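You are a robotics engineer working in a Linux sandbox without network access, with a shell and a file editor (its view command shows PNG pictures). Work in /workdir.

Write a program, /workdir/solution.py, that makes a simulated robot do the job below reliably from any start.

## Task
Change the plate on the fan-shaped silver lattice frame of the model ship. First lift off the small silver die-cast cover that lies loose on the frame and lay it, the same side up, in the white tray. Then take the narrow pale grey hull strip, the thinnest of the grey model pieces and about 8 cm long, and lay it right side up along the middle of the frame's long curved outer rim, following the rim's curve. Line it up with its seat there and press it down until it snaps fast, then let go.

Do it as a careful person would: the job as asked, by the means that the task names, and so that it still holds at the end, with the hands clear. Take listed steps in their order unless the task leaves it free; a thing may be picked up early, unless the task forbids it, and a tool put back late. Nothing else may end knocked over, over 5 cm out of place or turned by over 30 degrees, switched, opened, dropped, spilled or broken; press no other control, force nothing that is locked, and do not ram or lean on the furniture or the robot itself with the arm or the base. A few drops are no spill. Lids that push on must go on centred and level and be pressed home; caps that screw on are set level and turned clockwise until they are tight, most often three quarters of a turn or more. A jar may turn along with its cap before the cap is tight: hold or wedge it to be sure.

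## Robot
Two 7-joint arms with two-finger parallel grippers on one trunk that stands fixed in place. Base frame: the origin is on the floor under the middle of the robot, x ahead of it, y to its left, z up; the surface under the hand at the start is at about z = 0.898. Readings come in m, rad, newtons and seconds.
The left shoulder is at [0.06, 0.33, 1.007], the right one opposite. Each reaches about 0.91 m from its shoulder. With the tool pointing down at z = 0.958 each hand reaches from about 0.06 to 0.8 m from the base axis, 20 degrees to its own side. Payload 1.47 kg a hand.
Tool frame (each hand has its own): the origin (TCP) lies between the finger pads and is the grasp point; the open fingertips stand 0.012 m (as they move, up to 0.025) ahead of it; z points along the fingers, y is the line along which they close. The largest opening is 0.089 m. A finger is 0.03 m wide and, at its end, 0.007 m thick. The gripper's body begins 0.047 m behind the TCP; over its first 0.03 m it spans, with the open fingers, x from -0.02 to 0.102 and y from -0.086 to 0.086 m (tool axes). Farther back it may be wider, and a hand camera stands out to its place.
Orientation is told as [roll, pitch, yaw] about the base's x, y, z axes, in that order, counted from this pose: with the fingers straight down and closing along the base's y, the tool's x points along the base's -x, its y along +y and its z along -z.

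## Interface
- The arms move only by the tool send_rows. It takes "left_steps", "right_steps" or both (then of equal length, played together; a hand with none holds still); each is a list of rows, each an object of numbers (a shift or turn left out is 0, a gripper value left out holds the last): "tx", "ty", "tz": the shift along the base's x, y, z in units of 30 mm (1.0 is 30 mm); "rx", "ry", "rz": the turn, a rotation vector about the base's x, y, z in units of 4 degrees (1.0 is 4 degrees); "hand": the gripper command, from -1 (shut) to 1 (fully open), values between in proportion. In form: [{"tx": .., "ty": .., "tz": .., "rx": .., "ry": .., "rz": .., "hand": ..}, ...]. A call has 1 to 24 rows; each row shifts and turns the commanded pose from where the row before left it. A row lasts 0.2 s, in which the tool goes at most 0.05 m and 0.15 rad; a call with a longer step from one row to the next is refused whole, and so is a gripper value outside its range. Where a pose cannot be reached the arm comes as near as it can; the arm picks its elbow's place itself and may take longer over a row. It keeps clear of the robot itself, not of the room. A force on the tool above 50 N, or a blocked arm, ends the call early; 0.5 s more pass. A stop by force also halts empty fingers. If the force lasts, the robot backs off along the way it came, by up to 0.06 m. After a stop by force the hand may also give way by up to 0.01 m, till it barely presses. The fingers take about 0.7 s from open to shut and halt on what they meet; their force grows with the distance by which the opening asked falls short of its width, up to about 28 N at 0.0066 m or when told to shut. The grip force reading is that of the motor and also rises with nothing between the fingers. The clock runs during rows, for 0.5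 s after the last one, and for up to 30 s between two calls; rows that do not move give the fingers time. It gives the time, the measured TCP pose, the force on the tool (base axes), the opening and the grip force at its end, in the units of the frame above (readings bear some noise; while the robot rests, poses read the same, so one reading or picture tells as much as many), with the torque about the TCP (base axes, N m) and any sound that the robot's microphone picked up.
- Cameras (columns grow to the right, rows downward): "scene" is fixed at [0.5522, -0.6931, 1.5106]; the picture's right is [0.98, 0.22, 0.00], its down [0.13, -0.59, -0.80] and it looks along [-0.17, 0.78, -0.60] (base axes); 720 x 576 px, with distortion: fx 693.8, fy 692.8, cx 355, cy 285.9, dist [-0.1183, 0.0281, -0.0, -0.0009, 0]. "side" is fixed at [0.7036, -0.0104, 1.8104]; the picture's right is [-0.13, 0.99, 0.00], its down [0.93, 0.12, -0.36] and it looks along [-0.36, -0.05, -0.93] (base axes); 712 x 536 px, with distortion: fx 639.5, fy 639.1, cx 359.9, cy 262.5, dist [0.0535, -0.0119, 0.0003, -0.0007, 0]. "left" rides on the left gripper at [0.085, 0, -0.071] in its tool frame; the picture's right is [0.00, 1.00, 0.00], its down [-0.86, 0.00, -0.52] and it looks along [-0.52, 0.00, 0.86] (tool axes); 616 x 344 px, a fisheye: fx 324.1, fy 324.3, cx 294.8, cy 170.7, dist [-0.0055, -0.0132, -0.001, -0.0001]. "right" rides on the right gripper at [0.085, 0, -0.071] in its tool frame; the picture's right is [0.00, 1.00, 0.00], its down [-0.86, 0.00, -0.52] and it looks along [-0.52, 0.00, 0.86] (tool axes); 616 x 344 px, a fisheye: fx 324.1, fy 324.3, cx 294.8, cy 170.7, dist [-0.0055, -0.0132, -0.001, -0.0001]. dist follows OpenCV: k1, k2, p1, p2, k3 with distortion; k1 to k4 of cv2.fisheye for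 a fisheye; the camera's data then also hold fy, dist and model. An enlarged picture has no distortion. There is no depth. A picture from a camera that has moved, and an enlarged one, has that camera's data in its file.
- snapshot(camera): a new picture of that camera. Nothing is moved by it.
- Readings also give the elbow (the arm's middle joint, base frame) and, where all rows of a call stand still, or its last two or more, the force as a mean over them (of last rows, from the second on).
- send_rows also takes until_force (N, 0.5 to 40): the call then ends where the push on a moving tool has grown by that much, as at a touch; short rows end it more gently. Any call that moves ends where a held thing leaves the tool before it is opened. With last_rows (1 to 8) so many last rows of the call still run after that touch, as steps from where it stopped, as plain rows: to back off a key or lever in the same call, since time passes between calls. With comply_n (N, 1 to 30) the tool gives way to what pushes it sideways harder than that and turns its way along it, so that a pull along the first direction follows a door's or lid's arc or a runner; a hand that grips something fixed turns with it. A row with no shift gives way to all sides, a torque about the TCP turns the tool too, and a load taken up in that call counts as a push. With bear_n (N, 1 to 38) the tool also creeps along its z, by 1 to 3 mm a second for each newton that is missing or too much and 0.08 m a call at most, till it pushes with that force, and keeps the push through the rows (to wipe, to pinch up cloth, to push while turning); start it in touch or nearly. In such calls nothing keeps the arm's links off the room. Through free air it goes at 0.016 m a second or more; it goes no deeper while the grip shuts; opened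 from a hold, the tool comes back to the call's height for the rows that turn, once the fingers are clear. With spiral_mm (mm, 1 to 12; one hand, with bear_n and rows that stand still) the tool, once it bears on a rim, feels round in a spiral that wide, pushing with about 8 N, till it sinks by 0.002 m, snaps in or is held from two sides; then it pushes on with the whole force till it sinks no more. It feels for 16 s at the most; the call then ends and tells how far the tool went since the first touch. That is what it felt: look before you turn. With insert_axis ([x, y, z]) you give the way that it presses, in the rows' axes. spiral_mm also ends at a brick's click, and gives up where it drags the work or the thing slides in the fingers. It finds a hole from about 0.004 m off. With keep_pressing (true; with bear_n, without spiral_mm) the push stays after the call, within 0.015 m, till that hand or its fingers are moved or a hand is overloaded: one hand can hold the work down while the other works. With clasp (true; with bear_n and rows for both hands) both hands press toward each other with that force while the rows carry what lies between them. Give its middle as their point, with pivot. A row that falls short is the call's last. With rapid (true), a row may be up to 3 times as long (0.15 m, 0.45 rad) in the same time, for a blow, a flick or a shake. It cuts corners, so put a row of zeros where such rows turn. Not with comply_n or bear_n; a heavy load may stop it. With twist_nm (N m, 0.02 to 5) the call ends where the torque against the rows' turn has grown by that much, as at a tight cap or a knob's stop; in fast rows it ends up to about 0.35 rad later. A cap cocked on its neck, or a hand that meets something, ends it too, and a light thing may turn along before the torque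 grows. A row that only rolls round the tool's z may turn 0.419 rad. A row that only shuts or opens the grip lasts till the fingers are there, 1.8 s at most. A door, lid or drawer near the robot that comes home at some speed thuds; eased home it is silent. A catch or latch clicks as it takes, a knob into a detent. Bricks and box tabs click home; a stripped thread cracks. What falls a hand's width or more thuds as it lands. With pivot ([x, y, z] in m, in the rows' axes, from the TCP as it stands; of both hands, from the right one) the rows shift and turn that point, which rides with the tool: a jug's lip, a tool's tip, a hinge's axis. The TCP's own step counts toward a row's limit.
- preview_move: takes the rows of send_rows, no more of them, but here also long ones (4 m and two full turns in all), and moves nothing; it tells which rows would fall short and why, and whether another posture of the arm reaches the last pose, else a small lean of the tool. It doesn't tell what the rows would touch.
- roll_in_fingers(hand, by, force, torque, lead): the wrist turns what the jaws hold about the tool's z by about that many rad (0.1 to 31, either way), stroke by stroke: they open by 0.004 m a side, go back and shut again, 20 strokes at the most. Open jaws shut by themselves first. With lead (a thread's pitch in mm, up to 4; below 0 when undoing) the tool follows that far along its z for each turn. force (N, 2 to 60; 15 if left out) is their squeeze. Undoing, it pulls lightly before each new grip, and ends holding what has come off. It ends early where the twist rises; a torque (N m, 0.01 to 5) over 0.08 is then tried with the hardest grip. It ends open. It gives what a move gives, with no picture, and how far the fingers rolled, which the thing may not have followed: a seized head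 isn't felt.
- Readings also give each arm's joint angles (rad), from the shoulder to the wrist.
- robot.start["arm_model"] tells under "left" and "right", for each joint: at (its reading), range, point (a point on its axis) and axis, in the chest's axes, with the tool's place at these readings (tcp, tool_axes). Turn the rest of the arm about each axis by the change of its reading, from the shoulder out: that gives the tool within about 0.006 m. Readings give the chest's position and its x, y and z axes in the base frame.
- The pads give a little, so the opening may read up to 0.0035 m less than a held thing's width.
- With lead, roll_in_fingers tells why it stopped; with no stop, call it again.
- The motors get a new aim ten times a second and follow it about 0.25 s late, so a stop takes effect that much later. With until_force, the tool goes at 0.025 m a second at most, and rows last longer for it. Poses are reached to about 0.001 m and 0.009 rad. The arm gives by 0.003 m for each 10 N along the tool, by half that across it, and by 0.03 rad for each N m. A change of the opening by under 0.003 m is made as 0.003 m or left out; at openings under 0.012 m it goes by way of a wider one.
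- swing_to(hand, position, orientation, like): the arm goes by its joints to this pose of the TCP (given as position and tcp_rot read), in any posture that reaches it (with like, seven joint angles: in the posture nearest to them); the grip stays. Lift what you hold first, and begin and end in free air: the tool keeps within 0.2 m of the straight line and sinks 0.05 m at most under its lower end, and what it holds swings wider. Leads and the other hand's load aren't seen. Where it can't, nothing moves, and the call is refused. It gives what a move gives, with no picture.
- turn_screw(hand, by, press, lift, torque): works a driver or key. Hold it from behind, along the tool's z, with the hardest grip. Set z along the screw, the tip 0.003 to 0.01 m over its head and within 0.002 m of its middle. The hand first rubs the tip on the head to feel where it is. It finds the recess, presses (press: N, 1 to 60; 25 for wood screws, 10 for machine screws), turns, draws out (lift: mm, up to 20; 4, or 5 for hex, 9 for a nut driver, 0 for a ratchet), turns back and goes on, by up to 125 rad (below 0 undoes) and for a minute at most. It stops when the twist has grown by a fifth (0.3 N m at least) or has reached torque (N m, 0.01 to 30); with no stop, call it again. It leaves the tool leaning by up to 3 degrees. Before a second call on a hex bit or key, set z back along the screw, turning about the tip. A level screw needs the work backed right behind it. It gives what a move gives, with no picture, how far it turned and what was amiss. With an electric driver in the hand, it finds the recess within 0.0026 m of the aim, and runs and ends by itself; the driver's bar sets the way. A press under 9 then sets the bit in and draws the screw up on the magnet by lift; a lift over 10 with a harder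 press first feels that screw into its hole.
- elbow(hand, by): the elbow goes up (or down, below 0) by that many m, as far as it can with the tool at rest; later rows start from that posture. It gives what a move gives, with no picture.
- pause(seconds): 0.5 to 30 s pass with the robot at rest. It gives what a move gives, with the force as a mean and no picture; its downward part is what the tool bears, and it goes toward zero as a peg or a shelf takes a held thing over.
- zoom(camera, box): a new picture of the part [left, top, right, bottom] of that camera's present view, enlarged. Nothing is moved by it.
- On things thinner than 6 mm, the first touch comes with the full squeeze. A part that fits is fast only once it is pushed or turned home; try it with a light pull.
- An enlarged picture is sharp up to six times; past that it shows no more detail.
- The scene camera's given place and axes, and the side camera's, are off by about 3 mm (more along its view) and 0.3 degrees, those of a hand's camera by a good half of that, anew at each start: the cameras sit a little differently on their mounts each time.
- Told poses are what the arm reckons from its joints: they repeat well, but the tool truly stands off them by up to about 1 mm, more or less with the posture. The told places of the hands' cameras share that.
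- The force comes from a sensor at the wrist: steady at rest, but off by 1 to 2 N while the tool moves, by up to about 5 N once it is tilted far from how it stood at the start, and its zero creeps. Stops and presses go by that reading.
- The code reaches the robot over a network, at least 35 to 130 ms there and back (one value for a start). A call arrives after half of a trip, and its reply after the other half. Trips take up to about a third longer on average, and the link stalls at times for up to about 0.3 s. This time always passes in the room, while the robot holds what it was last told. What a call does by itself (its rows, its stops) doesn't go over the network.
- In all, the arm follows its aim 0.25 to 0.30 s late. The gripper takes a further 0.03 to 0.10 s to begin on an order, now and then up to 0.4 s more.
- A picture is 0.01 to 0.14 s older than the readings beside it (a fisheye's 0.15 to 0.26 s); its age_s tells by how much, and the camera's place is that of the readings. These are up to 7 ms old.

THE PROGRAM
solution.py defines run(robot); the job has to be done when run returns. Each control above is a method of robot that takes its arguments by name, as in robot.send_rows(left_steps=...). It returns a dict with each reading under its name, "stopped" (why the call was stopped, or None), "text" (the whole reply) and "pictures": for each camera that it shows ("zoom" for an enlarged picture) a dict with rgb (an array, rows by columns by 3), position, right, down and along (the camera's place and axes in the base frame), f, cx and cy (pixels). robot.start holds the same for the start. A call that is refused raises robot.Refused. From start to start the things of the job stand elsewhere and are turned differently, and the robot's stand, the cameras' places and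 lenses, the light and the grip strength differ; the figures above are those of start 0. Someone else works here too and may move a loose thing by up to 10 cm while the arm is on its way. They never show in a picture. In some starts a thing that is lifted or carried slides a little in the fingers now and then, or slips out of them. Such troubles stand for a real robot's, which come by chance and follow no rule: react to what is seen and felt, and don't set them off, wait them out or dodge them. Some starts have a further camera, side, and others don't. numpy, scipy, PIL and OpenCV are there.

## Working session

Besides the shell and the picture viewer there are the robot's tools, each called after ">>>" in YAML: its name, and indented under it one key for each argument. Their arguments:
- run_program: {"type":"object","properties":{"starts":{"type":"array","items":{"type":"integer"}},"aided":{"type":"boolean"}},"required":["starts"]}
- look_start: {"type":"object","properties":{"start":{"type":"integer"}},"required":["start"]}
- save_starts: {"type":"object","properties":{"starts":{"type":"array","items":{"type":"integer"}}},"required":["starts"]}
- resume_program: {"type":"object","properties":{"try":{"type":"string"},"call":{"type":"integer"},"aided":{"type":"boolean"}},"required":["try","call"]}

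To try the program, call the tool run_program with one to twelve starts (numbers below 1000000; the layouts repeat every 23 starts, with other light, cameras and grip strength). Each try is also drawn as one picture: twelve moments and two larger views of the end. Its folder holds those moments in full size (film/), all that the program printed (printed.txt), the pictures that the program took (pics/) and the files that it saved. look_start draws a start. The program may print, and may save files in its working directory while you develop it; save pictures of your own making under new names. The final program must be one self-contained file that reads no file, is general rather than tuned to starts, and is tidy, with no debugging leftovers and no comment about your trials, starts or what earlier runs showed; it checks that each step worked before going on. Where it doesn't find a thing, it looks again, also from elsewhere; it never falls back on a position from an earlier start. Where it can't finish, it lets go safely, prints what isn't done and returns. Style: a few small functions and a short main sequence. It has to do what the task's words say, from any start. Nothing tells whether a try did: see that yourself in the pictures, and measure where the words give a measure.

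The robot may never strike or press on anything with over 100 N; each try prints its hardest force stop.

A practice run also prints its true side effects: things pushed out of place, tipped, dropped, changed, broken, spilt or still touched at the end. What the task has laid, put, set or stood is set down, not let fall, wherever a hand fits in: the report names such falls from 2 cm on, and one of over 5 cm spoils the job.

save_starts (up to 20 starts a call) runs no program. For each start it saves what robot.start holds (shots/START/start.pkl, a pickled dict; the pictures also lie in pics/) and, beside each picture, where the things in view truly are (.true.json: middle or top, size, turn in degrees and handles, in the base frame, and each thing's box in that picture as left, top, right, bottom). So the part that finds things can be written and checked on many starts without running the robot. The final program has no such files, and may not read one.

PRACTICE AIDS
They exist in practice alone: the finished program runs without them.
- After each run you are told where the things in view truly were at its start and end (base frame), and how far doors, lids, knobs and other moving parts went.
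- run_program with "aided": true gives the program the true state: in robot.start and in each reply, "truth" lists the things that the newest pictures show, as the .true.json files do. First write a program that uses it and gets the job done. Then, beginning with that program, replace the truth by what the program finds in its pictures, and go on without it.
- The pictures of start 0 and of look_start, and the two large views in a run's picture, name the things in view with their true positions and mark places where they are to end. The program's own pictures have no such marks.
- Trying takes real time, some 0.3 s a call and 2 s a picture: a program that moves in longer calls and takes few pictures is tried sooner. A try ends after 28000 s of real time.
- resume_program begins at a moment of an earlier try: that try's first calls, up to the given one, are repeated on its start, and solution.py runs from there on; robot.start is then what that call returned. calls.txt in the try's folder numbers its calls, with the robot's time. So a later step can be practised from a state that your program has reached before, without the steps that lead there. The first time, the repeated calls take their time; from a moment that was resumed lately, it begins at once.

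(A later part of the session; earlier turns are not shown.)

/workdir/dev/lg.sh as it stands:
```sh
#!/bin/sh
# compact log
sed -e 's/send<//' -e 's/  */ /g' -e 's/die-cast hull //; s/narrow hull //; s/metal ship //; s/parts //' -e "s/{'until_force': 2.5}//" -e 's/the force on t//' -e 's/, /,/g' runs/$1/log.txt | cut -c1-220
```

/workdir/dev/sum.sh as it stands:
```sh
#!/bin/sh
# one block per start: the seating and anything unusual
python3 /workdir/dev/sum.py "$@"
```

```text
truly, at the end (base frame, m): die-cast hull cover middle [0.679, -0.012, 0.909], turned 0.0 degrees; parts tray top [0.67, 0.0, 0.903], turned -90.0 degrees; metal ship frame middle [0.427, -0.05, 0.903], turned -90.0 degrees; model holder stand middle [0.61, -0.442, 0.93], turned -90.0 degrees; pipette middle [0.593, 0.508, 0.905], turned 8.0 degrees; bridge deck middle [0.398, 0.713, 0.907], turned -90.0 degrees; black pigment tub middle [0.584, -0.589, 0.922], turned -90.0 degrees; cable clip middle [0.607, 0.405, 0.906], turned -62.0 degrees; white charging plug middle [0.577, 0.569, 0.9], turned 180.0 degrees; work light key middle [0.623, 0.543, 0.936], slid to -0.0 (shut 0.0, open 0.001); mixing cup middle [0.631, 0.49, 0.92], turned -50.0 degrees; hand drill grip middle [0.647, -0.441, 0.914], turned -86.0 degrees; pocket work light middle [0.643, 0.538, 0.915], turned -90.0 degrees; lamp remote key middle [0.663, 0.443, 0.922], slid to -0.0 (shut 0.0, open 0.001); work light dimmer key middle [0.667, 0.543, 0.936], slid to -0.0 (shut 0.0, open 0.001); pink sanding stick middle [0.651, -0.385, 0.902], turned -28.0 degrees
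truly, parts that move: nipper handle turns from 0 (shut) to 16 (open) degrees: -0 at the start, -0 to -0 on the way, -0 at the end; tweezers leg turns from 0 (shut) to 5 (open) degrees: -0 at the start, -0 to -0 on the way, -0 at the end; remote number 7 key slides from 0 (shut) to 1 (open) mm: -0 at the start, -0 to -0 on the way, -0 at the end; remote number 6 key slides from 0 (shut) to 1 (open) mm: -0 at the start, -0 to -0 on the way, -0 at the end; remote number 5 key slides from 0 (shut) to 1 (open) mm: -0 at the start, -0 to -0 on the way, -0 at the end; starboard frame screw turns from 0 (shut) to 3240 (open) degrees: -0 at the start, -0 to -0 on the way, 0 at the end; port frame screw turns from 0 (shut) to 3240 (open) degrees: -0 at the start, -0 to -0 on the way, 0 at the end; remote number 9 key slides from 0 (shut) to 1 (open) mm: -0 at the start, -0 to -0 on the way, -0 at the end
slips 3 short 16

start 80: the program ran to its end; ended at 391 s after 263 calls; force stops 0; side effects: none; picture: runs/067_start80/film.png
truly, at the start (base frame, m): die-cast hull cover middle [0.421, -0.169, 0.912], turned -90.0 degrees; parts tray top [0.67, -0.05, 0.903], turned -90.0 degrees; metal ship frame middle [0.39, -0.168, 0.903], turned -90.0 degrees; starboard frame screw middle [0.309, -0.212, 0.913], turned to -0.0 degrees (shut 0.0, open 3240.0); port frame screw middle [0.309, -0.124, 0.913], turned to -0.0 degrees (shut 0.0, open 3240.0); strip of black tape middle [0.599, -0.211, 0.9], turned -90.0 degrees; narrow hull strip middle [0.399, 0.148, 0.899], turned -90.0 degrees; computer mouse middle [0.661, -0.337, 0.918], turned -78.0 degrees; nipper handle middle [0.661, -0.227, 0.904], turned to -0.0 degrees (shut 0.0, open 16.0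); model holder stand middle [0.61, -0.492, 0.93], turned -90.0 degrees; window insert middle [0.649, -0.402, 0.901], turned -19.0 degrees; window insert middle [0.659, -0.403, 0.901], turned -7.0 degrees; pink sanding stick middle [0.651, -0.435, 0.902], turned -28.0 degrees; window insert middle [0.669, -0.408, 0.901], turned -63.0 degrees; window insert middle [0.676, -0.398, 0.901], turned -86.0 degrees; window insert middle [0.684, -0.388, 0.901], turned -40.0 degrees
truly, at the end (base frame, m): die-cast hull cover middle [0.677, -0.048, 0.909], turned -92.0 degrees; parts tray top [0.67, -0.05, 0.903], turned -90.0 degrees; metal ship frame middle [0.387, -0.143, 0.903], turned -108.0 degrees; bridge deck middle [0.398, 0.663, 0.907], turned -90.0 degrees; model holder stand middle [0.61, -0.492, 0.93], turned -90.0 degrees; pipette middle [0.593, 0.458, 0.905], turned 8.0 degrees; white charging plug middle [0.577, 0.519, 0.9], turned 180.0 degrees; work light key middle [0.623, 0.493, 0.936], slid to -0.0 (shut 0.0, open 0.001); starboard frame screw middle [0.297, -0.16, 0.913], turned to 0.0 degrees (shut 0.0, open 3240.0); mixing cup middle [0.631, 0.44, 0.92], turned -50.0 degrees; cable clip middle [0.607, 0.355, 0.906], turned -62.0 degrees; black pigment tub middle [0.584, -0.639, 0.922], turned -90.0 degrees; pocket work light middle [0.643, 0.488, 0.915], turned -90.0 degrees; narrow hull strip middle [0.468, -0.171, 0.909], turned -108.0 degrees; hand drill grip middle [0.647, -0.491, 0.914], turned -86.0 degrees; work light dimmer key middle [0.667, 0.493, 0.936], slid to -0.0 (shut 0.0, open 0.001)
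truly, parts that move: starboard frame screw turns from 0 (shut) to 3240 (open) degrees: -0 at the start, -0 to -0 on the way, 0 at the end; port frame screw turns from 0 (shut) to 3240 (open) degrees: -0 at the start, -0 to -0 on the way, 0 at the end; nipper handle turns from 0 (shut) to 16 (open) degrees: -0 at the start, -0 to -0 on the way, -0 at the end; work light key slides from 0 (shut) to 1 (open) mm: -0 at the start, -0 to -0 on the way, -0 at the end; tweezers leg turns from 0 (shut) to 5 (open) degrees: -0 at the start, -0 to -0 on the way, -0 at the end; remote number 9 key slides from 0 (shut) to 1 (open) mm: -0 at the start, -0 to -0 on the way, -0 at the end; remote number 8 key slides from 0 (shut) to 1 (open) mm: -0 at the start, -0 to -0 on the way, -0 at the end; remote number 7 key slides from 0 (shut) to 1 (open) mm: -0 at the start, -0 to -0 on the way, -0 at the end
slips 5 short 1
```

```bash
cd /workdir; sh dev/sum.sh 067; for s in 73 75 78 79 80; do python3 dev/rounds.py 067_start$s; done
```

```text
067_start69 calls 76 t 110.2 snap ['12'] in 4 grips ['24.8', '9.6'] fits ['0.65', '0.93', '0.93']
      cover:[0.615,-0.05,0.909],-91.0,0 tray:[0.62,-0.05],-90.0 frame:[0.419,-0.1,0.903],-90.0,0 strip:[0.505,-0.102,0.909],-90.0,0
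067_start70 calls 81 t 130.4 snap ['12'] in 3 grips ['25.2', '9.6'] fits ['0.58', '0.96', '0.96']
      cover:[0.722,0.0,0.909],89.0,0 tray:[0.72,0.0],-90.0 frame:[0.482,-0.05,0.903],-90.0,0 strip:[0.568,-0.052,0.909],-89.0,0
067_start71 calls 94 t 132.2 snap ['12'] in 11 grips ['25.2', '9.5'] fits ['0.68', '0.60', '0.92', '0.98']
      cover:[0.666,-0.047,0.909],-91.0,0 tray:[0.67,-0.05],-90.0 frame:[0.39,-0.192,0.903],-90.0,0 strip:[0.476,-0.194,0.909],-90.0,0
     !       SHORT out of reach, approached as far as the arm can: row 2 (row 2: the arm is stretched; short by 0.029 m and 0.0 rad) right joints allow a turn about the  [0.545, 0.941, -0.422, 0.476, 0.344, 
     !       SHORT out of reach, approached as far as the arm can: row 1 (row 1: the arm is stretched; short by 0.015 m and 0.0 rad) right joints allow a turn about the  [0.52, 0.97, -0.391, 0.405, 0.33, 1.7
     !       SHORT out of reach, approached as far as the arm can: row 1 (row 1: the arm is stretched; short by 0.013 m and 0.0 rad) right joints allow a turn about the  [0.518, 0.946, -0.347, 0.436, 0.286, 
     !       SHORT out of reach, approached as far as the arm can: row 1 (row 1: the arm is stretched; short by 0.011 m and 0.0 rad) right joints allow a turn about the  [0.517, 0.946, -0.346, 0.428, 0.284, 
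067_start72 calls 84 t 128.2 snap ['12'] in 5 grips ['25.2', '9.5'] fits ['0.64', '0.93', '0.97']
      cover:[0.721,-0.05,0.909],89.0,0 tray:[0.72,-0.05],-90.0 frame:[0.479,-0.101,0.903],-90.0,0 strip:[0.565,-0.103,0.909],-90.0,0
     !       SHORT out of reach, approached as far as the arm can: row 2 (row 2: the arm is stretched; short by 0.009 m and 0.0 rad) right joints allow a turn about the  [0.499, 1.031, -0.581, 0.344, 0.529, 
     !       SHORT out of reach, approached as far as the arm can: row 3 (row 3: joint 4 at its end (1 is at the shoulder); short by 0.015 m and 0.122 rad) right joints  [0.34, 1.168, -0.6, -0.051, 0.621, 1.
     !       SHORT out of reach, approached as far as the arm can: row 1 (row 1: joint 4 at its end (1 is at the shoulder); short by 0.013 m and 0.105 rad) right joints  [0.33, 1.173, -0.595, -0.07, 0.625, 1
067_start73 calls 99 t 143.0 snap ['12'] in 1 grips ['25.2', '25.2', '9.6'] fits ['0.65', '0.99', '0.98'] slips ['16:send<follow']
      cover:[0.665,0.007,0.909],-92.0,0 tray:[0.67,0.0],-90.0 frame:[0.39,-0.16,0.903],-90.0,0 strip:[0.476,-0.162,0.909],-90.0,0
     !       SHORT out of reach, approached as far as the arm can: row 2 (row 2: the arm is stretched; short by 0.022 m and 0.0 rad) right joints allow a turn about the  [0.569, 0.977, -0.321, 0.424, 0.274, 
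     !       SHORT out of reach, approached as far as the arm can: row 1 (row 1: the arm is stretched; short by 0.021 m and 0.0 rad) right joints allow a turn about the  [0.559, 0.951, -0.251, 0.459, 0.209, 
     !       SHORT out of reach, approached as far as the arm can: row 1 (row 1: the arm is stretched; short by 0.017 m and 0.0 rad) right joints allow a turn about the  [0.546, 0.935, -0.192, 0.476, 0.159, 
     !       SHORT out of reach, approached as far as the arm can: row 15 (row 15: the arm is stretched; short by 0.017 m and 0.052 rad) right_position: [0.3301, -0.4502 [0.616, 0.969, -0.663, 0.36, 0.565, 1
067_start74 calls 86 t 126.5 snap ['12'] in 6 grips ['25.2', '9.5'] fits ['0.65', '0.93', '0.97']
      cover:[0.672,0.004,0.909],88.0,0 tray:[0.67,0.0],-90.0 frame:[0.463,-0.05,0.903],-90.0,0 strip:[0.549,-0.051,0.909],-89.0,0
     !       SHORT out of reach, approached as far as the arm can: row 2 (row 2: the arm is stretched; short by 0.02 m and 0.0 rad) right_position: [0.3296, -0.4501, 1.1 [0.632, 1.045, -0.817, 0.37, 0.726, 1
     !       SHORT out of reach, approached as far as the arm can: row 1 (row 1: the arm is stretched; short by 0.017 m and 0.0 rad) right_position: [0.3295, -0.4501, 1. [0.616, 1.047, -0.799, 0.344, 0.716, 
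     !       SHORT out of reach, approached as far as the arm can: row 1 (row 1: the arm is stretched; short by 0.014 m and 0.0 rad) right_position: [0.3295, -0.4501, 1. [0.648, 1.007, -0.77, 0.426, 0.667, 1
     !       SHORT out of reach, approached as far as the arm can: row 15 (row 15: the arm is stretched; short by 0.013 m and 0.035 rad) right_position: [0.3296, -0.4502 [0.625, 0.96, -0.7, 0.394, 0.588, 1.7
067_start75 calls 133 t 187.7 snap ['12'] in 8 grips ['25.2', '9.5', '9.2', '9.5'] fits ['0.69', '0.93', '0.63', '0.93', '0.98']
      cover:[0.664,-0.05,0.909],-92.0,0 tray:[0.67,-0.05],-90.0 frame:[0.468,-0.1,0.903],-90.0,0 strip:[0.554,-0.101,0.909],-90.0,0
     !       SHORT out of reach, approached as far as the arm can: row 2 (row 2: the arm is stretched; short by 0.026 m and 0.0 rad) right joints allow a turn about the  [0.511, 0.993, -0.394, 0.361, 0.332, 
067_start76 calls 78 t 115.8 snap ['12'] in 1 grips ['25.3', '9.7'] fits ['0.65', '0.94', '0.99']
      cover:[0.618,-0.095,0.909],-91.0,0 tray:[0.62,-0.1],-90.0 frame:[0.288,-0.15,0.903],-90.0,0 strip:[0.374,-0.152,0.909],-90.0,0
067_start77 calls 77 t 124.5 snap ['12'] in 1 grips ['25.2', '9.6'] fits ['0.67', '0.94', '0.98']
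      cover:[0.668,-0.007,0.909],90.0,0 tray:[0.67,0.0],-90.0 frame:[0.39,0.003,0.903],-90.0,0 strip:[0.476,0.002,0.909],-90.0,0
     !       SHORT out of reach, approached as far as the arm can: row 2 (row 2: the arm is stretched; short by 0.023 m and 0.0 rad) right joints allow a turn about the  [0.534, 0.946, -0.143, 0.469, 0.119, 
     !       SHORT out of reach, approached as far as the arm can: row 1 (row 1: the arm is stretched; short by 0.016 m and 0.0 rad) right joints allow a turn about the  [0.525, 0.974, -0.136, 0.398, 0.117, 
     !       SHORT out of reach, approached as far as the arm can: row 1 (row 1: the arm is stretched; short by 0.014 m and 0.0 rad) right joints allow a turn about the  [0.515, 1.014, -0.112, 0.314, 0.099, 
     !       SHORT out of reach, approached as far as the arm can: row 15 (row 15: the arm is stretched; short by 0.013 m and 0.035 rad) right_position: [0.3302, -0.45,  [0.618, 0.969, -0.653, 0.372, 0.555, 
067_start78 calls 132 t 204.8 snap ['12'] in 3 grips ['25.2', '9.5', '9.2', '8.2', '9.5'] fits ['0.63', '0.92', '0.97'] slips ['48:send<follow']
      cover:[0.673,-0.047,0.909],89.0,0 tray:[0.67,-0.05],-90.0 frame:[0.449,-0.1,0.903],-90.0,0 strip:[0.535,-0.102,0.909],-90.0,0
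     !       SHORT out of reach, approached as far as the arm can: row 1 (row 1: the arm is stretched; short by 0.007 m and 0.0 rad) right joints allow a turn about the  [0.543, 1.005, -0.504, 0.415, 0.428, 
067_start79 calls 179 t 254.0 snap ['12'] in 1 grips ['24.8', '25.2', '24.8', '9.6'] fits ['0.60', '0.89', '0.97'] slips ['18:send<follow', '39:send<follow', '60:send<follow']
      cover:[0.679,-0.012,0.909],0.0,0 tray:[0.67,0.0],-90.0 frame:[0.427,-0.05,0.903],-90.0,0 strip:[0.513,-0.051,0.909],-90.0,0
     !       SHORT out of reach, approached as far as the arm can: row 2 (row 2: the arm is stretched; short by 0.024 m and 0.017 rad) right_position: [0.3304, -0.4498,  [0.585, 1.0, -0.344, 0.342, 0.295, 1.
     !       SHORT out of reach, approached as far as the arm can: row 2 (row 2: the arm is stretched; short by 0.015 m and 0.0 rad) right_position: [0.3305, -0.4498, 1. [0.529, 1.018, -0.257, 0.335, 0.23, 1
     !       SHORT out of reach, approached as far as the arm can: row 1 (row 1: the arm is stretched; short by 0.009 m and 0.0 rad) right_position: [0.3304, -0.4498, 1. [0.536, 0.963, -0.227, 0.417, 0.199, 
     !       SHORT out of reach, approached as far as the arm can: row 1 (row 1: joint 4 at its end (1 is at the shoulder); short by 0.004 m and 0.017 rad) right_positio [0.429, 1.145, -0.798, -0.047, 0.819,
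     !       SHORT out of reach, approached as far as the arm can: row 1 (row 1: joint 4 at its end (1 is at the shoulder); short by 0.026 m and 0.122 rad) right_positio [0.424, 1.148, -0.796, -0.056, 0.819,
     !       SHORT out of reach, approached as far as the arm can: row 1 (row 1: joint 4 at its end (1 is at the shoulder); short by 0.007 m and 0.017 rad) right_positio [0.419, 1.152, -0.794, -0.066, 0.82, 
     !       SHORT out of reach, approached as far as the arm can: row 1 (row 1: joint 4 at its end (1 is at the shoulder); short by 0.007 m and 0.017 rad) right_positio [0.424, 1.148, -0.798, -0.058, 0.817,
     !       SHORT out of reach, approached as far as the arm can: row 1 (row 1: joint 4 at its end (1 is at the shoulder); short by 0.007 m and 0.017 rad) right_positio [0.421, 1.148, -0.792, -0.058, 0.82, 
     !       SHORT out of reach, approached as far as the arm can: row 1 (row 1: joint 4 at its end (1 is at the shoulder); short by 0.007 m and 0.017 rad) right_positio [0.415, 1.152, -0.791, -0.068, 0.82, 
     !       SHORT out of reach, approached as far as the arm can: row 1 (row 1: joint 4 at its end (1 is at the shoulder); short by 0.007 m and 0.017 rad) right_positio [0.426, 1.145, -0.796, -0.049, 0.815,
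     !       SHORT out of reach, approached as far as the arm can: row 1 (row 1: joint 4 at its end (1 is at the shoulder); short by 0.007 m and 0.035 rad) right_positio [0.417, 1.152, -0.792, -0.068, 0.817,
     !       SHORT out of reach, approached as far as the arm can: row 1 (row 1: joint 4 at its end (1 is at the shoulder); short by 0.007 m and 0.035 rad) right_positio [0.415, 1.152, -0.792, -0.073, 0.817,
     !       SHORT out of reach, approached as far as the arm can: row 1 (row 1: joint 4 at its end (1 is at the shoulder); short by 0.007 m and 0.035 rad) right_positio [0.422, 1.145, -0.792, -0.051, 0.815,
     !       SHORT out of reach, approached as far as the arm can: row 1 (row 1: joint 4 at its end (1 is at the shoulder); short by 0.029 m and 0.122 rad) right_positio [0.421, 1.197, -0.846, -0.059, 0.859,
     !       SHORT out of reach, approached as far as the arm can: row 1 (row 1: joint 4 at its end (1 is at the shoulder); short by 0.009 m and 0.035 rad) right_positio [0.408, 1.204, -0.841, -0.082, 0.862,
     !       SHORT out of reach, approached as far as the arm can: row 1 (row 1: joint 4 at its end (1 is at the shoulder); short by 0.009 m and 0.035 rad) right_positio [0.422, 1.194, -0.845, -0.051, 0.859,
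067_start80 calls 263 t 389.9 snap ['12'] in 3 grips ['25.1', '25.1', '24.8', '9.7', '9.2', '9.2', '9.2', '9.2', '8.4', '9.7', '9.7'] fits ['0.62', '0.93', '0.99'] slips ['16:send<follow', '37:send<follow', '91:send<follow', '135:send<touch_down', '217:send<follow']
      cover:[0.677,-0.048,0.909],-92.0,0 tray:[0.67,-0.05],-90.0 frame:[0.387,-0.143,0.903],-108.0,0 strip:[0.468,-0.171,0.909],-108.0,0
     !       SHORT out of reach, approached as far as the arm can: row 2 (row 2: the arm is stretched; short by 0.038 m and 0.0 rad) right joints allow a turn about the  [0.466, 1.0, -0.211, 0.374, 0.183, 1.
067_start73 LOST 
74 R (399,198,1|-90,0) z-1 op9.6 12s snap 
end (476,-162,11|-90,0)
067_start75 
46 R (399,148,1|-90,0) z-1 op9.5 11s 
79 R (558,-102,12|-90,0) z9 op9.2 15s 
101 R (401,170,1|-95,0) z-1 op9.5 11s snap 
end (554,-101,11|-90,0)
067_start78 
46 R (399,148,1|-90,0) z-0 op9.5 LOST 4s 
67 R (435,134,1|-95,178) z-1 op9.2 13s 
82 LP (420,-16,10|112,177) z4 op8.2 10s 
105 R (401,134,1|-88,0) z-1 op9.5 11s snap 
end (535,-102,11|-90,0)
067_start79 LOST LOST LOST 
127 L (399,198,1|-90,0) z7 op5.6 EMPTY 1s 
152 L (399,198,1|-90,0) z-0 op9.6 12s snap 
end (513,-51,11|-90,0)
067_start80 LOST LOST 
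89 R (399,148,1|-90,0) z0 op9.7 LOST 5s 
111 R (424,-26,9|-97,168) z-0 op9.2 11s 
132 R (403,131,1|-90,178) z0 op9.2 LOST 10s 
155 R (389,-52,10|118,164) z9 op9.2 14s 
177 R (404,134,1|93,178) z0 op9.2 9s 
192 LP (389,-49,10|95,165) z4 op8.4 11s 
215 R (397,125,1|-111,0) z0 op9.7 LOST 5s 
236 R (417,14,1|-108,0) z0 op9.7 11s snap 
end (468,-171,11|-108,0)
```

```bash
cd /workdir; grep -h -B1 SHORT runs/067_*/log.txt | sed -e 's/out of reach, approached as far as the arm can//; s/right_position.*\[\(.*\)\]$/ [\1]/; s/send<//; s/ F=.*//' | grep -v '^--' | cut -c1-200 | head -90
```

```text
 32  51.3 R follow n=2  p=[663.7, -48.9, 1029.3] rot=[0.1, 0.0, -89.8]
      SHORT : row 2 (row 2: the arm is stretched; short by 0.029 m and 0.0 rad) right joints allow a turn about the  [0.545, 0.941, -0.422, 0.476, 0.344, 1.756, -1.222]
 37  55.7 R follow n=1  p=[662.1, -48.9, 1032.8] rot=[0.0, 0.0, -89.8]
      SHORT : row 1 (row 1: the arm is stretched; short by 0.015 m and 0.0 rad) right joints allow a turn about the  [0.52, 0.97, -0.391, 0.405, 0.33, 1.794, -1.208]
 38  56.5 R follow n=1  p=[661.2, -49.9, 1034.6] rot=[-0.1, 0.0, -89.8]
      SHORT : row 1 (row 1: the arm is stretched; short by 0.013 m and 0.0 rad) right joints allow a turn about the  [0.518, 0.946, -0.347, 0.436, 0.286, 1.78, -1.204]
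 39  57.2 R follow n=1  p=[660.5, -50.5, 1038.1] rot=[0.0, 0.0, -89.8]
      SHORT : row 1 (row 1: the arm is stretched; short by 0.011 m and 0.0 rad) right joints allow a turn about the  [0.517, 0.946, -0.346, 0.428, 0.284, 1.787, -1.203]
 31  50.3 R follow n=2  p=[715.8, -50.7, 1039.7] rot=[-9.6, -4.3, 90.8]
      SHORT : row 2 (row 2: the arm is stretched; short by 0.009 m and 0.0 rad) right joints allow a turn about the  [0.499, 1.031, -0.581, 0.344, 0.529, 1.634, 1.874]
 33  52.9 R follow n=24  p=[693.4, -74.7, 1056.0] rot=[-9.5, -1.1, 106.8]
      SHORT : row 3 (row 3: joint 4 at its end (1 is at the shoulder); short by 0.015 m and 0.122 rad) right joints  [0.34, 1.168, -0.6, -0.051, 0.621, 1.85, 1.655]
 34  53.8 R follow n=11  p=[691.7, -76.5, 1057.2] rot=[-9.4, -1.1, 108.8]
      SHORT : row 1 (row 1: joint 4 at its end (1 is at the shoulder); short by 0.013 m and 0.105 rad) right joints  [0.33, 1.173, -0.595, -0.07, 0.625, 1.861, 1.621]
 52  72.0 R follow n=2  p=[662.3, -3.5, 1025.0] rot=[3.1, 1.7, -89.7]
      SHORT : row 2 (row 2: the arm is stretched; short by 0.022 m and 0.0 rad) right joints allow a turn about the  [0.569, 0.977, -0.321, 0.424, 0.274, 1.696, -1.136]
 53  73.0 R follow n=1  p=[661.9, -4.4, 1027.5] rot=[3.1, 1.7, -89.9]
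      SHORT : row 1 (row 1: the arm is stretched; short by 0.021 m and 0.0 rad) right joints allow a turn about the  [0.559, 0.951, -0.251, 0.459, 0.209, 1.681, -1.126]
 54  73.8 R follow n=1  p=[660.1, -4.8, 1029.8] rot=[3.0, 1.7, -89.8]
      SHORT : row 1 (row 1: the arm is stretched; short by 0.017 m and 0.0 rad) right joints allow a turn about the  [0.546, 0.935, -0.192, 0.476, 0.159, 1.677, -1.115]
 58  83.1 L follow n=15  p=[646.4, 14.3, 1062.9] rot=[-3.0, 1.3, 87.5]
      SHORT : row 15 (row 15: the arm is stretched; short by 0.017 m and 0.052 rad)  [0.616, 0.969, -0.663, 0.36, 0.565, 1.82, -1.227]
 31  48.5 L follow n=2  p=[669.7, 5.1, 1027.4] rot=[4.3, -2.5, -90.3]
      SHORT : row 2 (row 2: the arm is stretched; short by 0.02 m and 0.0 rad)  [0.632, 1.045, -0.817, 0.37, 0.726, 1.742, 1.927]
 32  49.2 L follow n=1  p=[669.4, 6.8, 1031.3] rot=[4.5, -2.6, -90.3]
      SHORT : row 1 (row 1: the arm is stretched; short by 0.017 m and 0.0 rad)  [0.616, 1.047, -0.799, 0.344, 0.716, 1.752, 1.934]
 33  50.2 L follow n=1  p=[668.2, 7.2, 1034.0] rot=[4.4, -2.7, -90.4]
      SHORT : row 1 (row 1: the arm is stretched; short by 0.014 m and 0.0 rad)  [0.648, 1.007, -0.77, 0.426, 0.667, 1.723, 1.918]
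 42  65.5 L follow n=15  p=[652.8, 19.4, 1061.8] rot=[-3.5, 1.5, 88.0]
      SHORT : row 15 (row 15: the arm is stretched; short by 0.013 m and 0.035 rad)  [0.625, 0.96, -0.7, 0.394, 0.588, 1.796, -1.239]
 32  49.1 R follow n=2  p=[663.0, -50.3, 1032.2] rot=[0.1, -0.3, -89.5]
      SHORT : row 2 (row 2: the arm is stretched; short by 0.026 m and 0.0 rad) right joints allow a turn about the  [0.511, 0.993, -0.394, 0.361, 0.332, 1.812, -1.21]
 31  52.1 R follow n=2  p=[664.6, -2.5, 1025.7] rot=[-3.7, -1.9, 90.8]
      SHORT : row 2 (row 2: the arm is stretched; short by 0.023 m and 0.0 rad) right joints allow a turn about the  [0.534, 0.946, -0.143, 0.469, 0.119, 1.658, 2.026]
 32  53.1 R follow n=1  p=[663.9, -3.4, 1032.0] rot=[-3.8, -2.1, 90.8]
      SHORT : row 1 (row 1: the arm is stretched; short by 0.016 m and 0.0 rad) right joints allow a turn about the  [0.525, 0.974, -0.136, 0.398, 0.117, 1.696, 2.03]
 33  54.0 R follow n=1  p=[662.8, -4.2, 1034.6] rot=[-3.9, -2.0, 90.8]
      SHORT : row 1 (row 1: the arm is stretched; short by 0.014 m and 0.0 rad) right joints allow a turn about the  [0.515, 1.014, -0.112, 0.314, 0.099, 1.738, 2.037]
 38  68.7 L follow n=15  p=[650.2, 13.4, 1060.3] rot=[-3.4, 1.6, 88.6]
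      SHORT : row 15 (row 15: the arm is stretched; short by 0.013 m and 0.035 rad)  [0.618, 0.969, -0.653, 0.372, 0.555, 1.799, -1.208]
 32  49.4 R follow n=2  p=[671.4, -47.2, 1013.5] rot=[-0.2, 0.0, 90.2]
      SHORT : row 1 (row 1: the arm is stretched; short by 0.007 m and 0.0 rad) right joints allow a turn about the  [0.543, 1.005, -0.504, 0.415, 0.428, 1.761, 1.909]
 27  38.5 L follow n=2  p=[641.8, -4.5, 1034.6] rot=[0.6, 1.4, 179.9]
      SHORT : row 2 (row 2: the arm is stretched; short by 0.024 m and 0.017 rad)  [0.585, 1.0, -0.344, 0.342, 0.295, 1.791, 0.466]
 68  86.0 L follow n=2  p=[677.3, 4.2, 1032.7] rot=[3.4, 5.9, -179.5]
      SHORT : row 2 (row 2: the arm is stretched; short by 0.015 m and 0.0 rad)  [0.529, 1.018, -0.257, 0.335, 0.23, 1.679, 0.45]
 69  86.8 L follow n=1  p=[674.9, 5.3, 1038.2] rot=[3.3, 5.8, -179.5]
      SHORT : row 1 (row 1: the arm is stretched; short by 0.009 m and 0.0 rad)  [0.536, 0.963, -0.227, 0.417, 0.199, 1.653, 0.449]
 85 117.0 L follow n=12  p=[646.7, 23.9, 1054.8] rot=[-3.0, -4.1, 6.8]
      SHORT : row 1 (row 1: joint 4 at its end (1 is at the shoulder); short by 0.004 m and 0.017 rad) right_positio [0.429, 1.145, -0.798, -0.047, 0.819, 1.941, -2.557]
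 88 118.3 L follow n=11  p=[645.5, 24.9, 1054.4] rot=[-3.0, -3.9, 7.5]
      SHORT : row 1 (row 1: joint 4 at its end (1 is at the shoulder); short by 0.026 m and 0.122 rad) right_positio [0.424, 1.148, -0.796, -0.056, 0.819, 1.946, -2.541]
 91 119.9 L follow n=24  p=[645.0, 25.6, 1054.2] rot=[-3.0, -3.9, 8.0]
      SHORT : row 1 (row 1: joint 4 at its end (1 is at the shoulder); short by 0.007 m and 0.017 rad) right_positio [0.419, 1.152, -0.794, -0.066, 0.82, 1.951, -2.531]
 92 120.7 L follow n=18  p=[644.0, 27.0, 1053.7] rot=[-2.5, -3.7, 8.5]
      SHORT : row 1 (row 1: joint 4 at its end (1 is at the shoulder); short by 0.007 m and 0.017 rad) right_positio [0.424, 1.148, -0.798, -0.058, 0.817, 1.957, -2.525]
 93 121.5 L follow n=24  p=[643.3, 27.3, 1053.5] rot=[-2.8, -3.2, 9.0]
      SHORT : row 1 (row 1: joint 4 at its end (1 is at the shoulder); short by 0.007 m and 0.017 rad) right_positio [0.421, 1.148, -0.792, -0.058, 0.82, 1.96, -2.517]
 94 122.3 L follow n=19  p=[642.9, 28.3, 1053.3] rot=[-2.8, -3.2, 9.5]
      SHORT : row 1 (row 1: joint 4 at its end (1 is at the shoulder); short by 0.007 m and 0.017 rad) right_positio [0.415, 1.152, -0.791, -0.068, 0.82, 1.963, -2.505]
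 95 123.2 L follow n=24  p=[642.1, 28.5, 1053.4] rot=[-2.4, -2.9, 10.0]
      SHORT : row 1 (row 1: joint 4 at its end (1 is at the shoulder); short by 0.007 m and 0.017 rad) right_positio [0.426, 1.145, -0.796, -0.049, 0.815, 1.965, -2.503]
 96 124.0 L follow n=16  p=[641.2, 28.9, 1052.2] rot=[-2.4, -2.9, 10.4]
      SHORT : row 1 (row 1: joint 4 at its end (1 is at the shoulder); short by 0.007 m and 0.035 rad) right_positio [0.417, 1.152, -0.792, -0.068, 0.817, 1.97, -2.489]
 97 124.8 L follow n=24  p=[640.4, 29.7, 1053.4] rot=[-2.4, -3.0, 11.0]
      SHORT : row 1 (row 1: joint 4 at its end (1 is at the shoulder); short by 0.007 m and 0.035 rad) right_positio [0.415, 1.152, -0.792, -0.073, 0.817, 1.974, -2.478]
 98 125.6 L follow n=13  p=[639.7, 30.3, 1052.9] rot=[-2.2, -2.3, 11.4]
      SHORT : row 1 (row 1: joint 4 at its end (1 is at the shoulder); short by 0.007 m and 0.035 rad) right_positio [0.422, 1.145, -0.792, -0.051, 0.815, 1.977, -2.477]
115 155.9 L follow n=10  p=[640.4, 30.5, 1018.1] rot=[0.2, -0.2, 11.9]
      SHORT : row 1 (row 1: joint 4 at its end (1 is at the shoulder); short by 0.029 m and 0.122 rad) right_positio [0.421, 1.197, -0.846, -0.059, 0.859, 1.983, -2.466]
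118 157.3 L follow n=24  p=[639.1, 32.2, 1018.4] rot=[0.2, -0.2, 12.4]
      SHORT : row 1 (row 1: joint 4 at its end (1 is at the shoulder); short by 0.009 m and 0.035 rad) right_positio [0.408, 1.204, -0.841, -0.082, 0.862, 1.991, -2.45]
119 158.1 L follow n=7  p=[638.4, 32.8, 1018.1] rot=[0.4, 0.5, 12.9]
      SHORT : row 1 (row 1: joint 4 at its end (1 is at the shoulder); short by 0.009 m and 0.035 rad) right_positio [0.422, 1.194, -0.845, -0.051, 0.859, 1.993, -2.454]
 75 102.0 R follow n=2  p=[674.7, -52.5, 1019.9] rot=[0.7, 0.4, -90.1]
      SHORT : row 2 (row 2: the arm is stretched; short by 0.038 m and 0.0 rad) right joints allow a turn about the  [0.466, 1.0, -0.211, 0.374, 0.183, 1.759, -1.182]
```

```bash
cd /workdir; sh dev/lg.sh 067_start79 | sed -e 's/SHORT out of reach,approached as far as the arm can: \(row [0-9]*\).*/SHORT \1/' | awk '/^ ?6[0-9] /{f=1} /^ ?13[5-9] /{f=0} f' | grep -v '^ findg' | cut -c1-170
```

```text
 60 80.2 L follow n=5 p=[678.1,2.8,963.5] rot=[3.4,5.9,-179.5] F=[-0.5,0.0,0.1] op=18.7 g=0 STOP the held thing left the tool; the commanded pose is now the measured one 
 TRUE cover ([0.679,-0.012,0.909],-1.0,0)
 61 81.2 L open n=1 p=[678.1,2.8,963.6] rot=[3.4,5.9,-179.5] F=[-0.2,-0.3,0.3] op=27.6 g=0 
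 62 82.7 L follow n=4 p=[678.0,2.9,978.1] rot=[3.3,5.9,-179.5] F=[-0.4,0.2,0.2] op=27.6 g=0 
 63 83.5 L follow n=1 p=[677.9,2.9,983.5] rot=[3.4,5.9,-179.5] F=[-0.3,-0.1,-0.2] op=27.6 g=0 
 64 snapshot {'camera': 'scene'}
 65 snapshot {'camera': 'right'}
 find tray (647.4 -7.5 921.3 | 0.08 -0.03 -0.17) 0.53 0.36
 66 snapshot {'camera': 'left'}
 find tray (673.3 1.6 920.2 | -0.01 0.19 -0.10) 0.56 0.15
 67 snapshot {'camera': 'side'}
 68 86.0 L follow n=2 p=[677.3,4.2,1032.7] rot=[3.4,5.9,-179.5] F=[0.2,0.2,0.1] op=27.6 g=0 
 SHORT row 2
 69 86.8 L follow n=1 p=[674.9,5.3,1038.2] rot=[3.3,5.8,-179.5] F=[-0.5,0.2,0.1] op=27.6 g=0 
 SHORT row 1
 70 88.3 L follow n=1 p=[673.7,6.2,1048.0] rot=[3.8,6.3,-179.5] F=[-0.3,-0.1,0.1] op=27.6 g=0 
 71 93.7 L follow n=24 p=[332.2,448.9,1169.0] rot=[-0.3,-0.5,0.0] F=[-0.2,-0.1,0.2] op=27.6 g=0 
 72 swing_to left
 73 snapshot {'camera': 'scene'}
 find tray (680.5 0.9 916.3 | 0.07 -0.11 0.46) 0.85 0.35
 74 snapshot {'camera': 'right'}
 find tray (658.3 -9.6 923.0 | -0.09 -0.30 -0.19) 0.88 0.16
 75 snapshot {'camera': 'left'}
 find tray (666.8 4.1 923.7 | -0.05 -0.19 -0.00) 0.74 0.20
 76 snapshot {'camera': 'side'}
 find tray (671.4 0.5 923.7 | 0.02 0.04 0.01) 0.90 0.20
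 77 97.4 L open n=1 p=[329.5,450.1,1167.8] rot=[0.2,0.0,0.1] F=[-0.2,0.0,0.3] op=88.8 g=0 
 78 102.1 L follow n=15 p=[663.6,12.5,1061.3] rot=[-3.2,-5.6,0.1] F=[-0.4,-0.1,0.6] op=88.8 g=0 
 79 snapshot {'camera': 'left'}
 fit tray (671.4 0.5 923.7 | 0.00 0.00 0.01) -> (669.5 -0.6 921.8 | 0.02 -0.12 0.13) 0.80
 find_cover (677.4 -12.6 914.0 | 0.00 0.00 92.00) ['0.83@677,-13','0.82@772,-101','0.70@727,19']
 80 snapshot {'camera': 'scene'}
 find frame (529.2 -48.9 904.0 | 0.12 -0.25 0.50) 0.81 0.60
 81 snapshot {'camera': 'right'}
 find frame (512.8 -53.1 904.9 | 0.00 0.01 0.02) 0.88 0.59
 82 snapshot {'camera': 'side'}
 find frame (518.8 -49.3 909.8 | 0.03 0.08 -0.01) 0.61 0.58
 find strip (413.3 201.5 901.4 | 0.01 0.02 0.46) 0.93 0.58
 find strip (490.2 69.8 901.0 | 0.00 0.02 21.47) 0.73 0.66
 find strip (824.2 -205.7 902.0 | -0.02 0.04 -177.24) 0.56 0.45
 find strip (513.2 -42.1 901.1 | -0.00 0.01 -179.96) 0.66 0.63
 83 zoom {'camera': 'scene','box': [407,398,508,448]}
 findZ strip (412.9 201.9 900.9 | 1.65 -3.31 -0.60) 0.92 0.00
 findZ UPT (412.7 198.2 900.4 | 1.69 -3.31 1.20) 0.72 0.00
 84 116.1 L open n=1 p=[663.5,12.6,1061.6] rot=[-3.2,-5.5,0.1] F=[-0.2,0.1,0.2] op=24.0 g=0 
 85 117.0 L follow n=12 p=[646.7,23.9,1054.8] rot=[-3.0,-4.1,6.8] F=[-0.3,-0.4,-0.1] op=24.0 g=0 
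 SHORT row 1
 86 snapshot {'camera': 'left'}
 87 zoom {'camera': 'left','box': [490,0,616,62]}
 findZ strip (439.9 162.9 901.3 | 0.00 0.00 76.00) 0.00 0.00
 findZ UPT (445.9 162.9 900.5 | 0.00 0.00 84.00) 0.00 0.00
 findZg strip (423.3 173.0 901.2 | 1.10 0.61 -164.39) 0.20 0.18
 findZg UPT (421.2 178.3 900.5 | -0.21 0.68 -162.00) 0.24 0.19
 88 118.3 L follow n=11 p=[645.5,24.9,1054.4] rot=[-3.0,-3.9,7.5] F=[-0.4,0.5,0.2] op=24.0 g=0 
 SHORT row 1
 89 snapshot {'camera': 'left'}
 90 zoom {'camera': 'left','box': [490,0,616,62]}
 findZ strip (439.9 164.4 901.3 | 0.00 0.00 80.00) 0.00 0.00
 findZ UPT (445.9 162.9 900.5 | -0.00 0.00 84.00) 0.00 0.00
 findZg strip (462.2 184.6 901.3 | -3.25 2.85 -22.34) 0.23 0.20
 findZg UPT (421.4 201.2 900.7 | -0.60 1.40 7.66) 0.26 0.23
 91 119.9 L follow n=24 p=[645.0,25.6,1054.2] rot=[-3.0,-3.9,8.0] F=[-0.4,0.2,0.3] op=24.0 g=0 
 SHORT row 1
 92 120.7 L follow n=18 p=[644.0,27.0,1053.7] rot=[-2.5,-3.7,8.5] F=[-0.1,0.5,0.2] op=24.0 g=0 
 SHORT row 1
 93 121.5 L follow n=24 p=[643.3,27.3,1053.5] rot=[-2.8,-3.2,9.0] F=[-0.4,0.2,0.3] op=24.0 g=0 
 SHORT row 1
 94 122.3 L follow n=19 p=[642.9,28.3,1053.3] rot=[-2.8,-3.2,9.5] F=[-0.3,0.1,0.0] op=24.0 g=0 
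 SHORT row 1
 95 123.2 L follow n=24 p=[642.1,28.5,1053.4] rot=[-2.4,-2.9,10.0] F=[-0.1,0.0,0.0] op=24.0 g=0 
 SHORT row 1
 96 124.0 L follow n=16 p=[641.2,28.9,1052.2] rot=[-2.4,-2.9,10.4] F=[-0.1,0.0,0.0] op=24.0 g=0 
 SHORT row 1
 97 124.8 L follow n=24 p=[640.4,29.7,1053.4] rot=[-2.4,-3.0,11.0] F=[-0.2,0.2,0.2] op=24.0 g=0 
 SHORT row 1
 98 125.6 L follow n=13 p=[639.7,30.3,1052.9] rot=[-2.2,-2.3,11.4] F=[-0.5,0.0,0.1] op=24.0 g=0 
 SHORT row 1
 99 126.7 L open n=1 p=[639.7,30.4,1053.0] rot=[-2.2,-2.3,11.4] F=[-0.6,0.1,0.4] op=32.9 g=0 
100 127.9 L follow n=3 p=[639.5,30.7,1067.3] rot=[-2.1,-2.2,11.5] F=[-0.4,0.4,-0.2] op=32.9 g=0 
101 129.1 L open n=1 p=[639.6,30.8,1067.6] rot=[-2.2,-2.3,11.5] F=[-0.4,0.2,0.2] op=88.8 g=0 
102 130.1 L follow n=2 p=[640.3,30.4,1018.0] rot=[0.2,-0.3,11.4] F=[-0.5,0.3,0.5] op=88.8 g=0 
103 snapshot {'camera': 'scene'}
 find frame (529.6 -48.6 904.5 | 0.15 -0.29 0.52) 0.61 0.53
104 snapshot {'camera': 'right'}
 find frame (512.8 -53.1 904.9 | 0.00 0.00 0.02) 0.88 0.59
105 snapshot {'camera': 'left'}
106 snapshot {'camera': 'side'}
 find frame (518.8 -49.3 910.0 | 0.02 0.07 0.01) 0.66 0.60
 find strip (615.0 -27.3 900.6 | 0.01 -0.02 -0.40) 0.45 0.44
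 find strip (510.8 -24.0 901.7 | -0.05 -0.02 -175.94) 0.68 0.67
 find strip (579.0 -71.4 900.9 | 0.01 0.00 -0.75) 0.43 0.34
 find strip (513.2 -41.8 901.1 | -0.00 0.01 -179.84) 0.65 0.60
107 zoom {'camera': 'side','box': [297,323,366,358]}
 findZ strip (514.3 -63.4 900.8 | -0.15 32.44 176.24) 0.32 0.31
 findZ UPT (514.0 -24.7 900.2 | -0.62 37.64 -175.11) 0.40 0.28
 findZg strip (457.7 -58.2 901.3 | 0.10 0.07 176.75) 0.44 0.33
 findZg UPT (456.4 -72.1 900.5 | 0.05 0.33 174.97) 0.49 0.33
108 zoom {'camera': 'side','box': [307,320,377,355]}
 findZ strip (509.9 31.0 901.3 | -0.17 -0.02 -103.84) 0.64 0.63
 findZ UPT (544.9 22.9 900.5 | -0.08 -0.00 -102.17) 0.68 0.42
 findZg strip (519.2 31.8 901.3 | -0.10 -0.01 -103.87) 0.44 0.34
 findZg UPT (502.7 35.6 900.5 | -0.03 0.00 -102.05) 0.48 0.34
109 zoom {'camera': 'scene','box': [157,405,257,454]}
 findZ strip (616.2 -19.3 901.0 | -5.65 -33.22 4.90) 0.45 0.44
 findZ UPT (615.9 -24.1 900.1 | -5.20 -32.77 5.66) 0.45 0.37
 findZg strip (618.2 -15.9 901.4 | -0.48 -0.87 179.51) 0.41 0.41
 findZg UPT (618.0 -27.8 900.6 | 2.71 -0.01 -177.49) 0.49 0.42
110 zoom {'camera': 'right','box': [512,186,579,219]}
 findZ strip (484.3 -49.0 901.2 | 8.50 -5.90 -101.82) 0.50 0.45
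 findZ UPT (513.1 -18.5 900.9 | -8.29 -13.49 -164.74) 0.43 0.40
 findZg strip (567.9 -3.8 901.1 | -1.41 1.88 -2.23) 0.34 0.22
 findZg UPT (568.8 -21.9 900.2 | -2.30 4.50 -1.44) 0.34 0.32
111 zoom {'camera': 'right','box': [498,186,567,221]}
 findZ strip (484.2 -49.0 901.2 | 8.72 -5.80 -102.03) 0.49 0.44
 findZ UPT (487.3 -45.1 900.6 | -1.33 6.68 89.06) 0.50 0.44
 findZg strip (568.8 -60.0 900.7 | -3.39 11.91 -4.57) 0.33 0.32
 findZg UPT (569.2 -79.7 900.1 | -3.39 8.37 -2.90) 0.36 0.35
112 zoom {'camera': 'scene','box': [145,395,244,444]}
 findZ strip (616.2 -19.1 901.0 | -6.11 -33.14 5.32) 0.49 0.44
 findZ UPT (618.0 -26.3 900.5 | 0.24 0.25 -178.43) 0.35 0.31
 findZg strip (618.7 -53.4 901.7 | 7.30 0.74 -177.46) 0.43 0.41
 findZg UPT (618.1 -28.1 900.7 | 1.46 -1.31 -178.01) 0.46 0.41
 find strip (413.1 201.4 901.2 | 0.01 0.01 0.48) 0.94 0.63
 find strip (490.1 69.9 901.0 | 0.00 0.02 21.72) 0.73 0.63
 find strip (851.4 -169.0 902.6 | -0.06 0.00 91.93) 0.51 0.34
 find strip (449.7 9.6 901.1 | -0.00 0.01 103.87) 0.72 0.66
113 zoom {'camera': 'scene','box': [407,398,507,448]}
 findZ strip (413.0 201.9 900.9 | 1.69 -3.26 -0.65) 0.93 0.00
 findZ UPT (412.7 198.4 900.4 | 1.30 -3.25 1.46) 0.71 0.00
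114 155.0 L open n=1 p=[640.4,30.5,1018.1] rot=[0.2,-0.2,11.4] F=[-0.2,-0.1,0.3] op=23.6 g=0 
115 155.9 L follow n=10 p=[640.4,30.5,1018.1] rot=[0.2,-0.2,11.9] F=[-0.3,0.1,0.4] op=23.6 g=0 
 SHORT row 1
116 snapshot {'camera': 'left'}
117 zoom {'camera': 'left','box': [483,0,616,66]}
 findZ strip (398.1 194.0 901.3 | -1.26 1.24 -178.18) 0.50
 findZ UPT (401.8 170.8 900.5 | -0.01 -0.09 2.35) 0.51
 findZg strip (401.9 200.0 901.2 | 0.11 -1.27 -0.15) 0.59 0.17
 findZg UPT (401.5 179.1 900.3 | -0.49 -1.48 2.26) 0.56 0.20
 fit frame (512.8 -53.1 904.9 | 0.00 0.00 0.02) -> (512.8 -53.1 904.9 | 0.00 0.00 0.02) 0.00
118 157.3 L follow n=24 p=[639.1,32.2,1018.4] rot=[0.2,-0.2,12.4] F=[-0.4,0.2,0.1] op=23.6 g=0 
 SHORT row 1
119 158.1 L follow n=7 p=[638.4,32.8,1018.1] rot=[0.4,0.5,12.9] F=[-0.1,-0.1,0.4] op=23.6 g=0 
 SHORT row 1
120 163.6 L touch_down n=24  p=[642.5,29.7,998.4] rot=[0.9,0.7,13.0] F=[-0.1,0.1,0.3] op=23.6 g=0 
121 169.0 L touch_down n=24  p=[645.8,28.3,977.6] rot=[1.6,1.6,13.0] F=[-0.5,-0.1,0.3] op=23.6 g=0 
122 174.5 L touch_down n=24  p=[649.8,26.8,956.1] rot=[2.1,1.9,13.1] F=[-0.2,0.0,-0.1] op=23.6 g=0 
123 180.1 L touch_down n=24  p=[653.2,24.2,936.2] rot=[2.3,2.5,13.1] F=[-0.3,0.0,0.4] op=23.6 g=0 
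124 182.4 L touch_down n=23  p=[653.9,23.8,930.6] rot=[2.3,2.5,13.0] F=[0.0,-0.1,0.3] op=23.6 g=0 STOP  
 TRUE cover ([0.679,-0.012,0.91],0.0,0)
125 183.7 L touch_down n=18  p=[653.8,23.6,930.6] rot=[2.3,2.5,13.0] F=[0.0,0.2,0.8] op=23.6 g=0 STOP  
 TRUE cover ([0.679,-0.012,0.909],0.0,0)
126 184.5 L pick_strip n=1 p=[653.8,23.6,930.6] rot=[2.3,2.5,13.1] F=[-0.1,0.0,0.4] op=23.6 g=0 
127 185.5 L open n=1 p=[654.0,23.7,929.8] rot=[2.3,2.5,13.1] F=[-0.3,0.0,1.0] op=5.6 g=0 
128 186.5 L open n=1 p=[654.0,24.0,930.3] rot=[2.3,2.5,13.1] F=[-0.3,1.0,1.6] op=14.4 g=0 
129 188.0 L follow n=4 p=[653.9,23.7,945.6] rot=[2.3,2.5,13.1] F=[-0.6,-0.1,0.2] op=14.4 g=0 
130 189.6 L follow n=1 p=[654.3,25.1,982.0] rot=[2.3,2.5,13.1] F=[-0.4,0.2,0.3] op=14.4 g=0 
131 191.8 L open n=1 p=[654.0,23.5,982.1] rot=[2.2,2.4,13.1] F=[-0.1,-0.1,0.2] op=88.8 g=0 
132 192.8 L follow n=1 p=[653.9,23.2,1018.7] rot=[0.3,0.0,13.0] F=[-0.3,0.3,0.3] op=88.8 g=0 
133 snapshot {'camera': 'scene'}
 find frame (529.3 -48.8 904.2 | 0.11 -0.26 0.50) 0.71 0.57
134 snapshot {'camera': 'right'}
 find frame (512.7 -53.1 904.9 | -0.00 0.01 0.02) 0.87 0.59
```

```bash
cd /workdir; sh dev/lg.sh 067_start80 | grep -B3 'TRUE frame' | cut -c1-170 | head -80
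```

```text
 TRUE cover ([0.421,-0.169,0.912],-90.0,0)
 TRUE tray ([0.67,-0.05],-90.0)
 TRUE frame ([0.39,-0.168,0.903],-90.0,0)
--
 34 46.0 R follow n=1 p=[461.9,-153.4,934.4] rot=[0.1,0.1,-114.0] F=[-0.2,0.0,-0.3] op=41.6 g=0 
 35 47.6 R open n=1 p=[461.7,-153.1,934.3] rot=[0.0,0.1,-114.0] F=[-0.2,0.0,-0.4] op=25.1 g=16 
 TRUE cover ([0.463,-0.15,0.912],-115.0,0)
 TRUE frame ([0.391,-0.168,0.903],-90.0,0)
--
 56 72.3 R follow n=1 p=[477.3,-146.4,925.6] rot=[-0.2,0.0,-125.8] F=[-0.3,-0.1,-0.2] op=42.1 g=0 
 57 74.1 R open n=1 p=[477.3,-146.2,925.6] rot=[-0.2,0.0,-126.0] F=[-0.3,-0.1,-0.1] op=24.8 g=17 
 TRUE cover ([0.479,-0.143,0.913],-128.0,3)
 TRUE frame ([0.385,-0.144,0.903],-106.0,0)
--
154 224.0 R pick_strip n=1 p=[381.3,-36.8,932.5] rot=[-0.1,-0.1,116.7] F=[0.3,-0.1,2.9] op=18.4 g=0 
 TRUE strip ([0.389,-0.052,0.908],118.0,164)
155 225.3 R open n=1 p=[381.4,-37.1,932.3] rot=[-0.2,0.0,116.8] F=[0.8,1.3,2.8] op=9.2 g=19 
 TRUE frame ([0.387,-0.143,0.903],-108.0,0)
```

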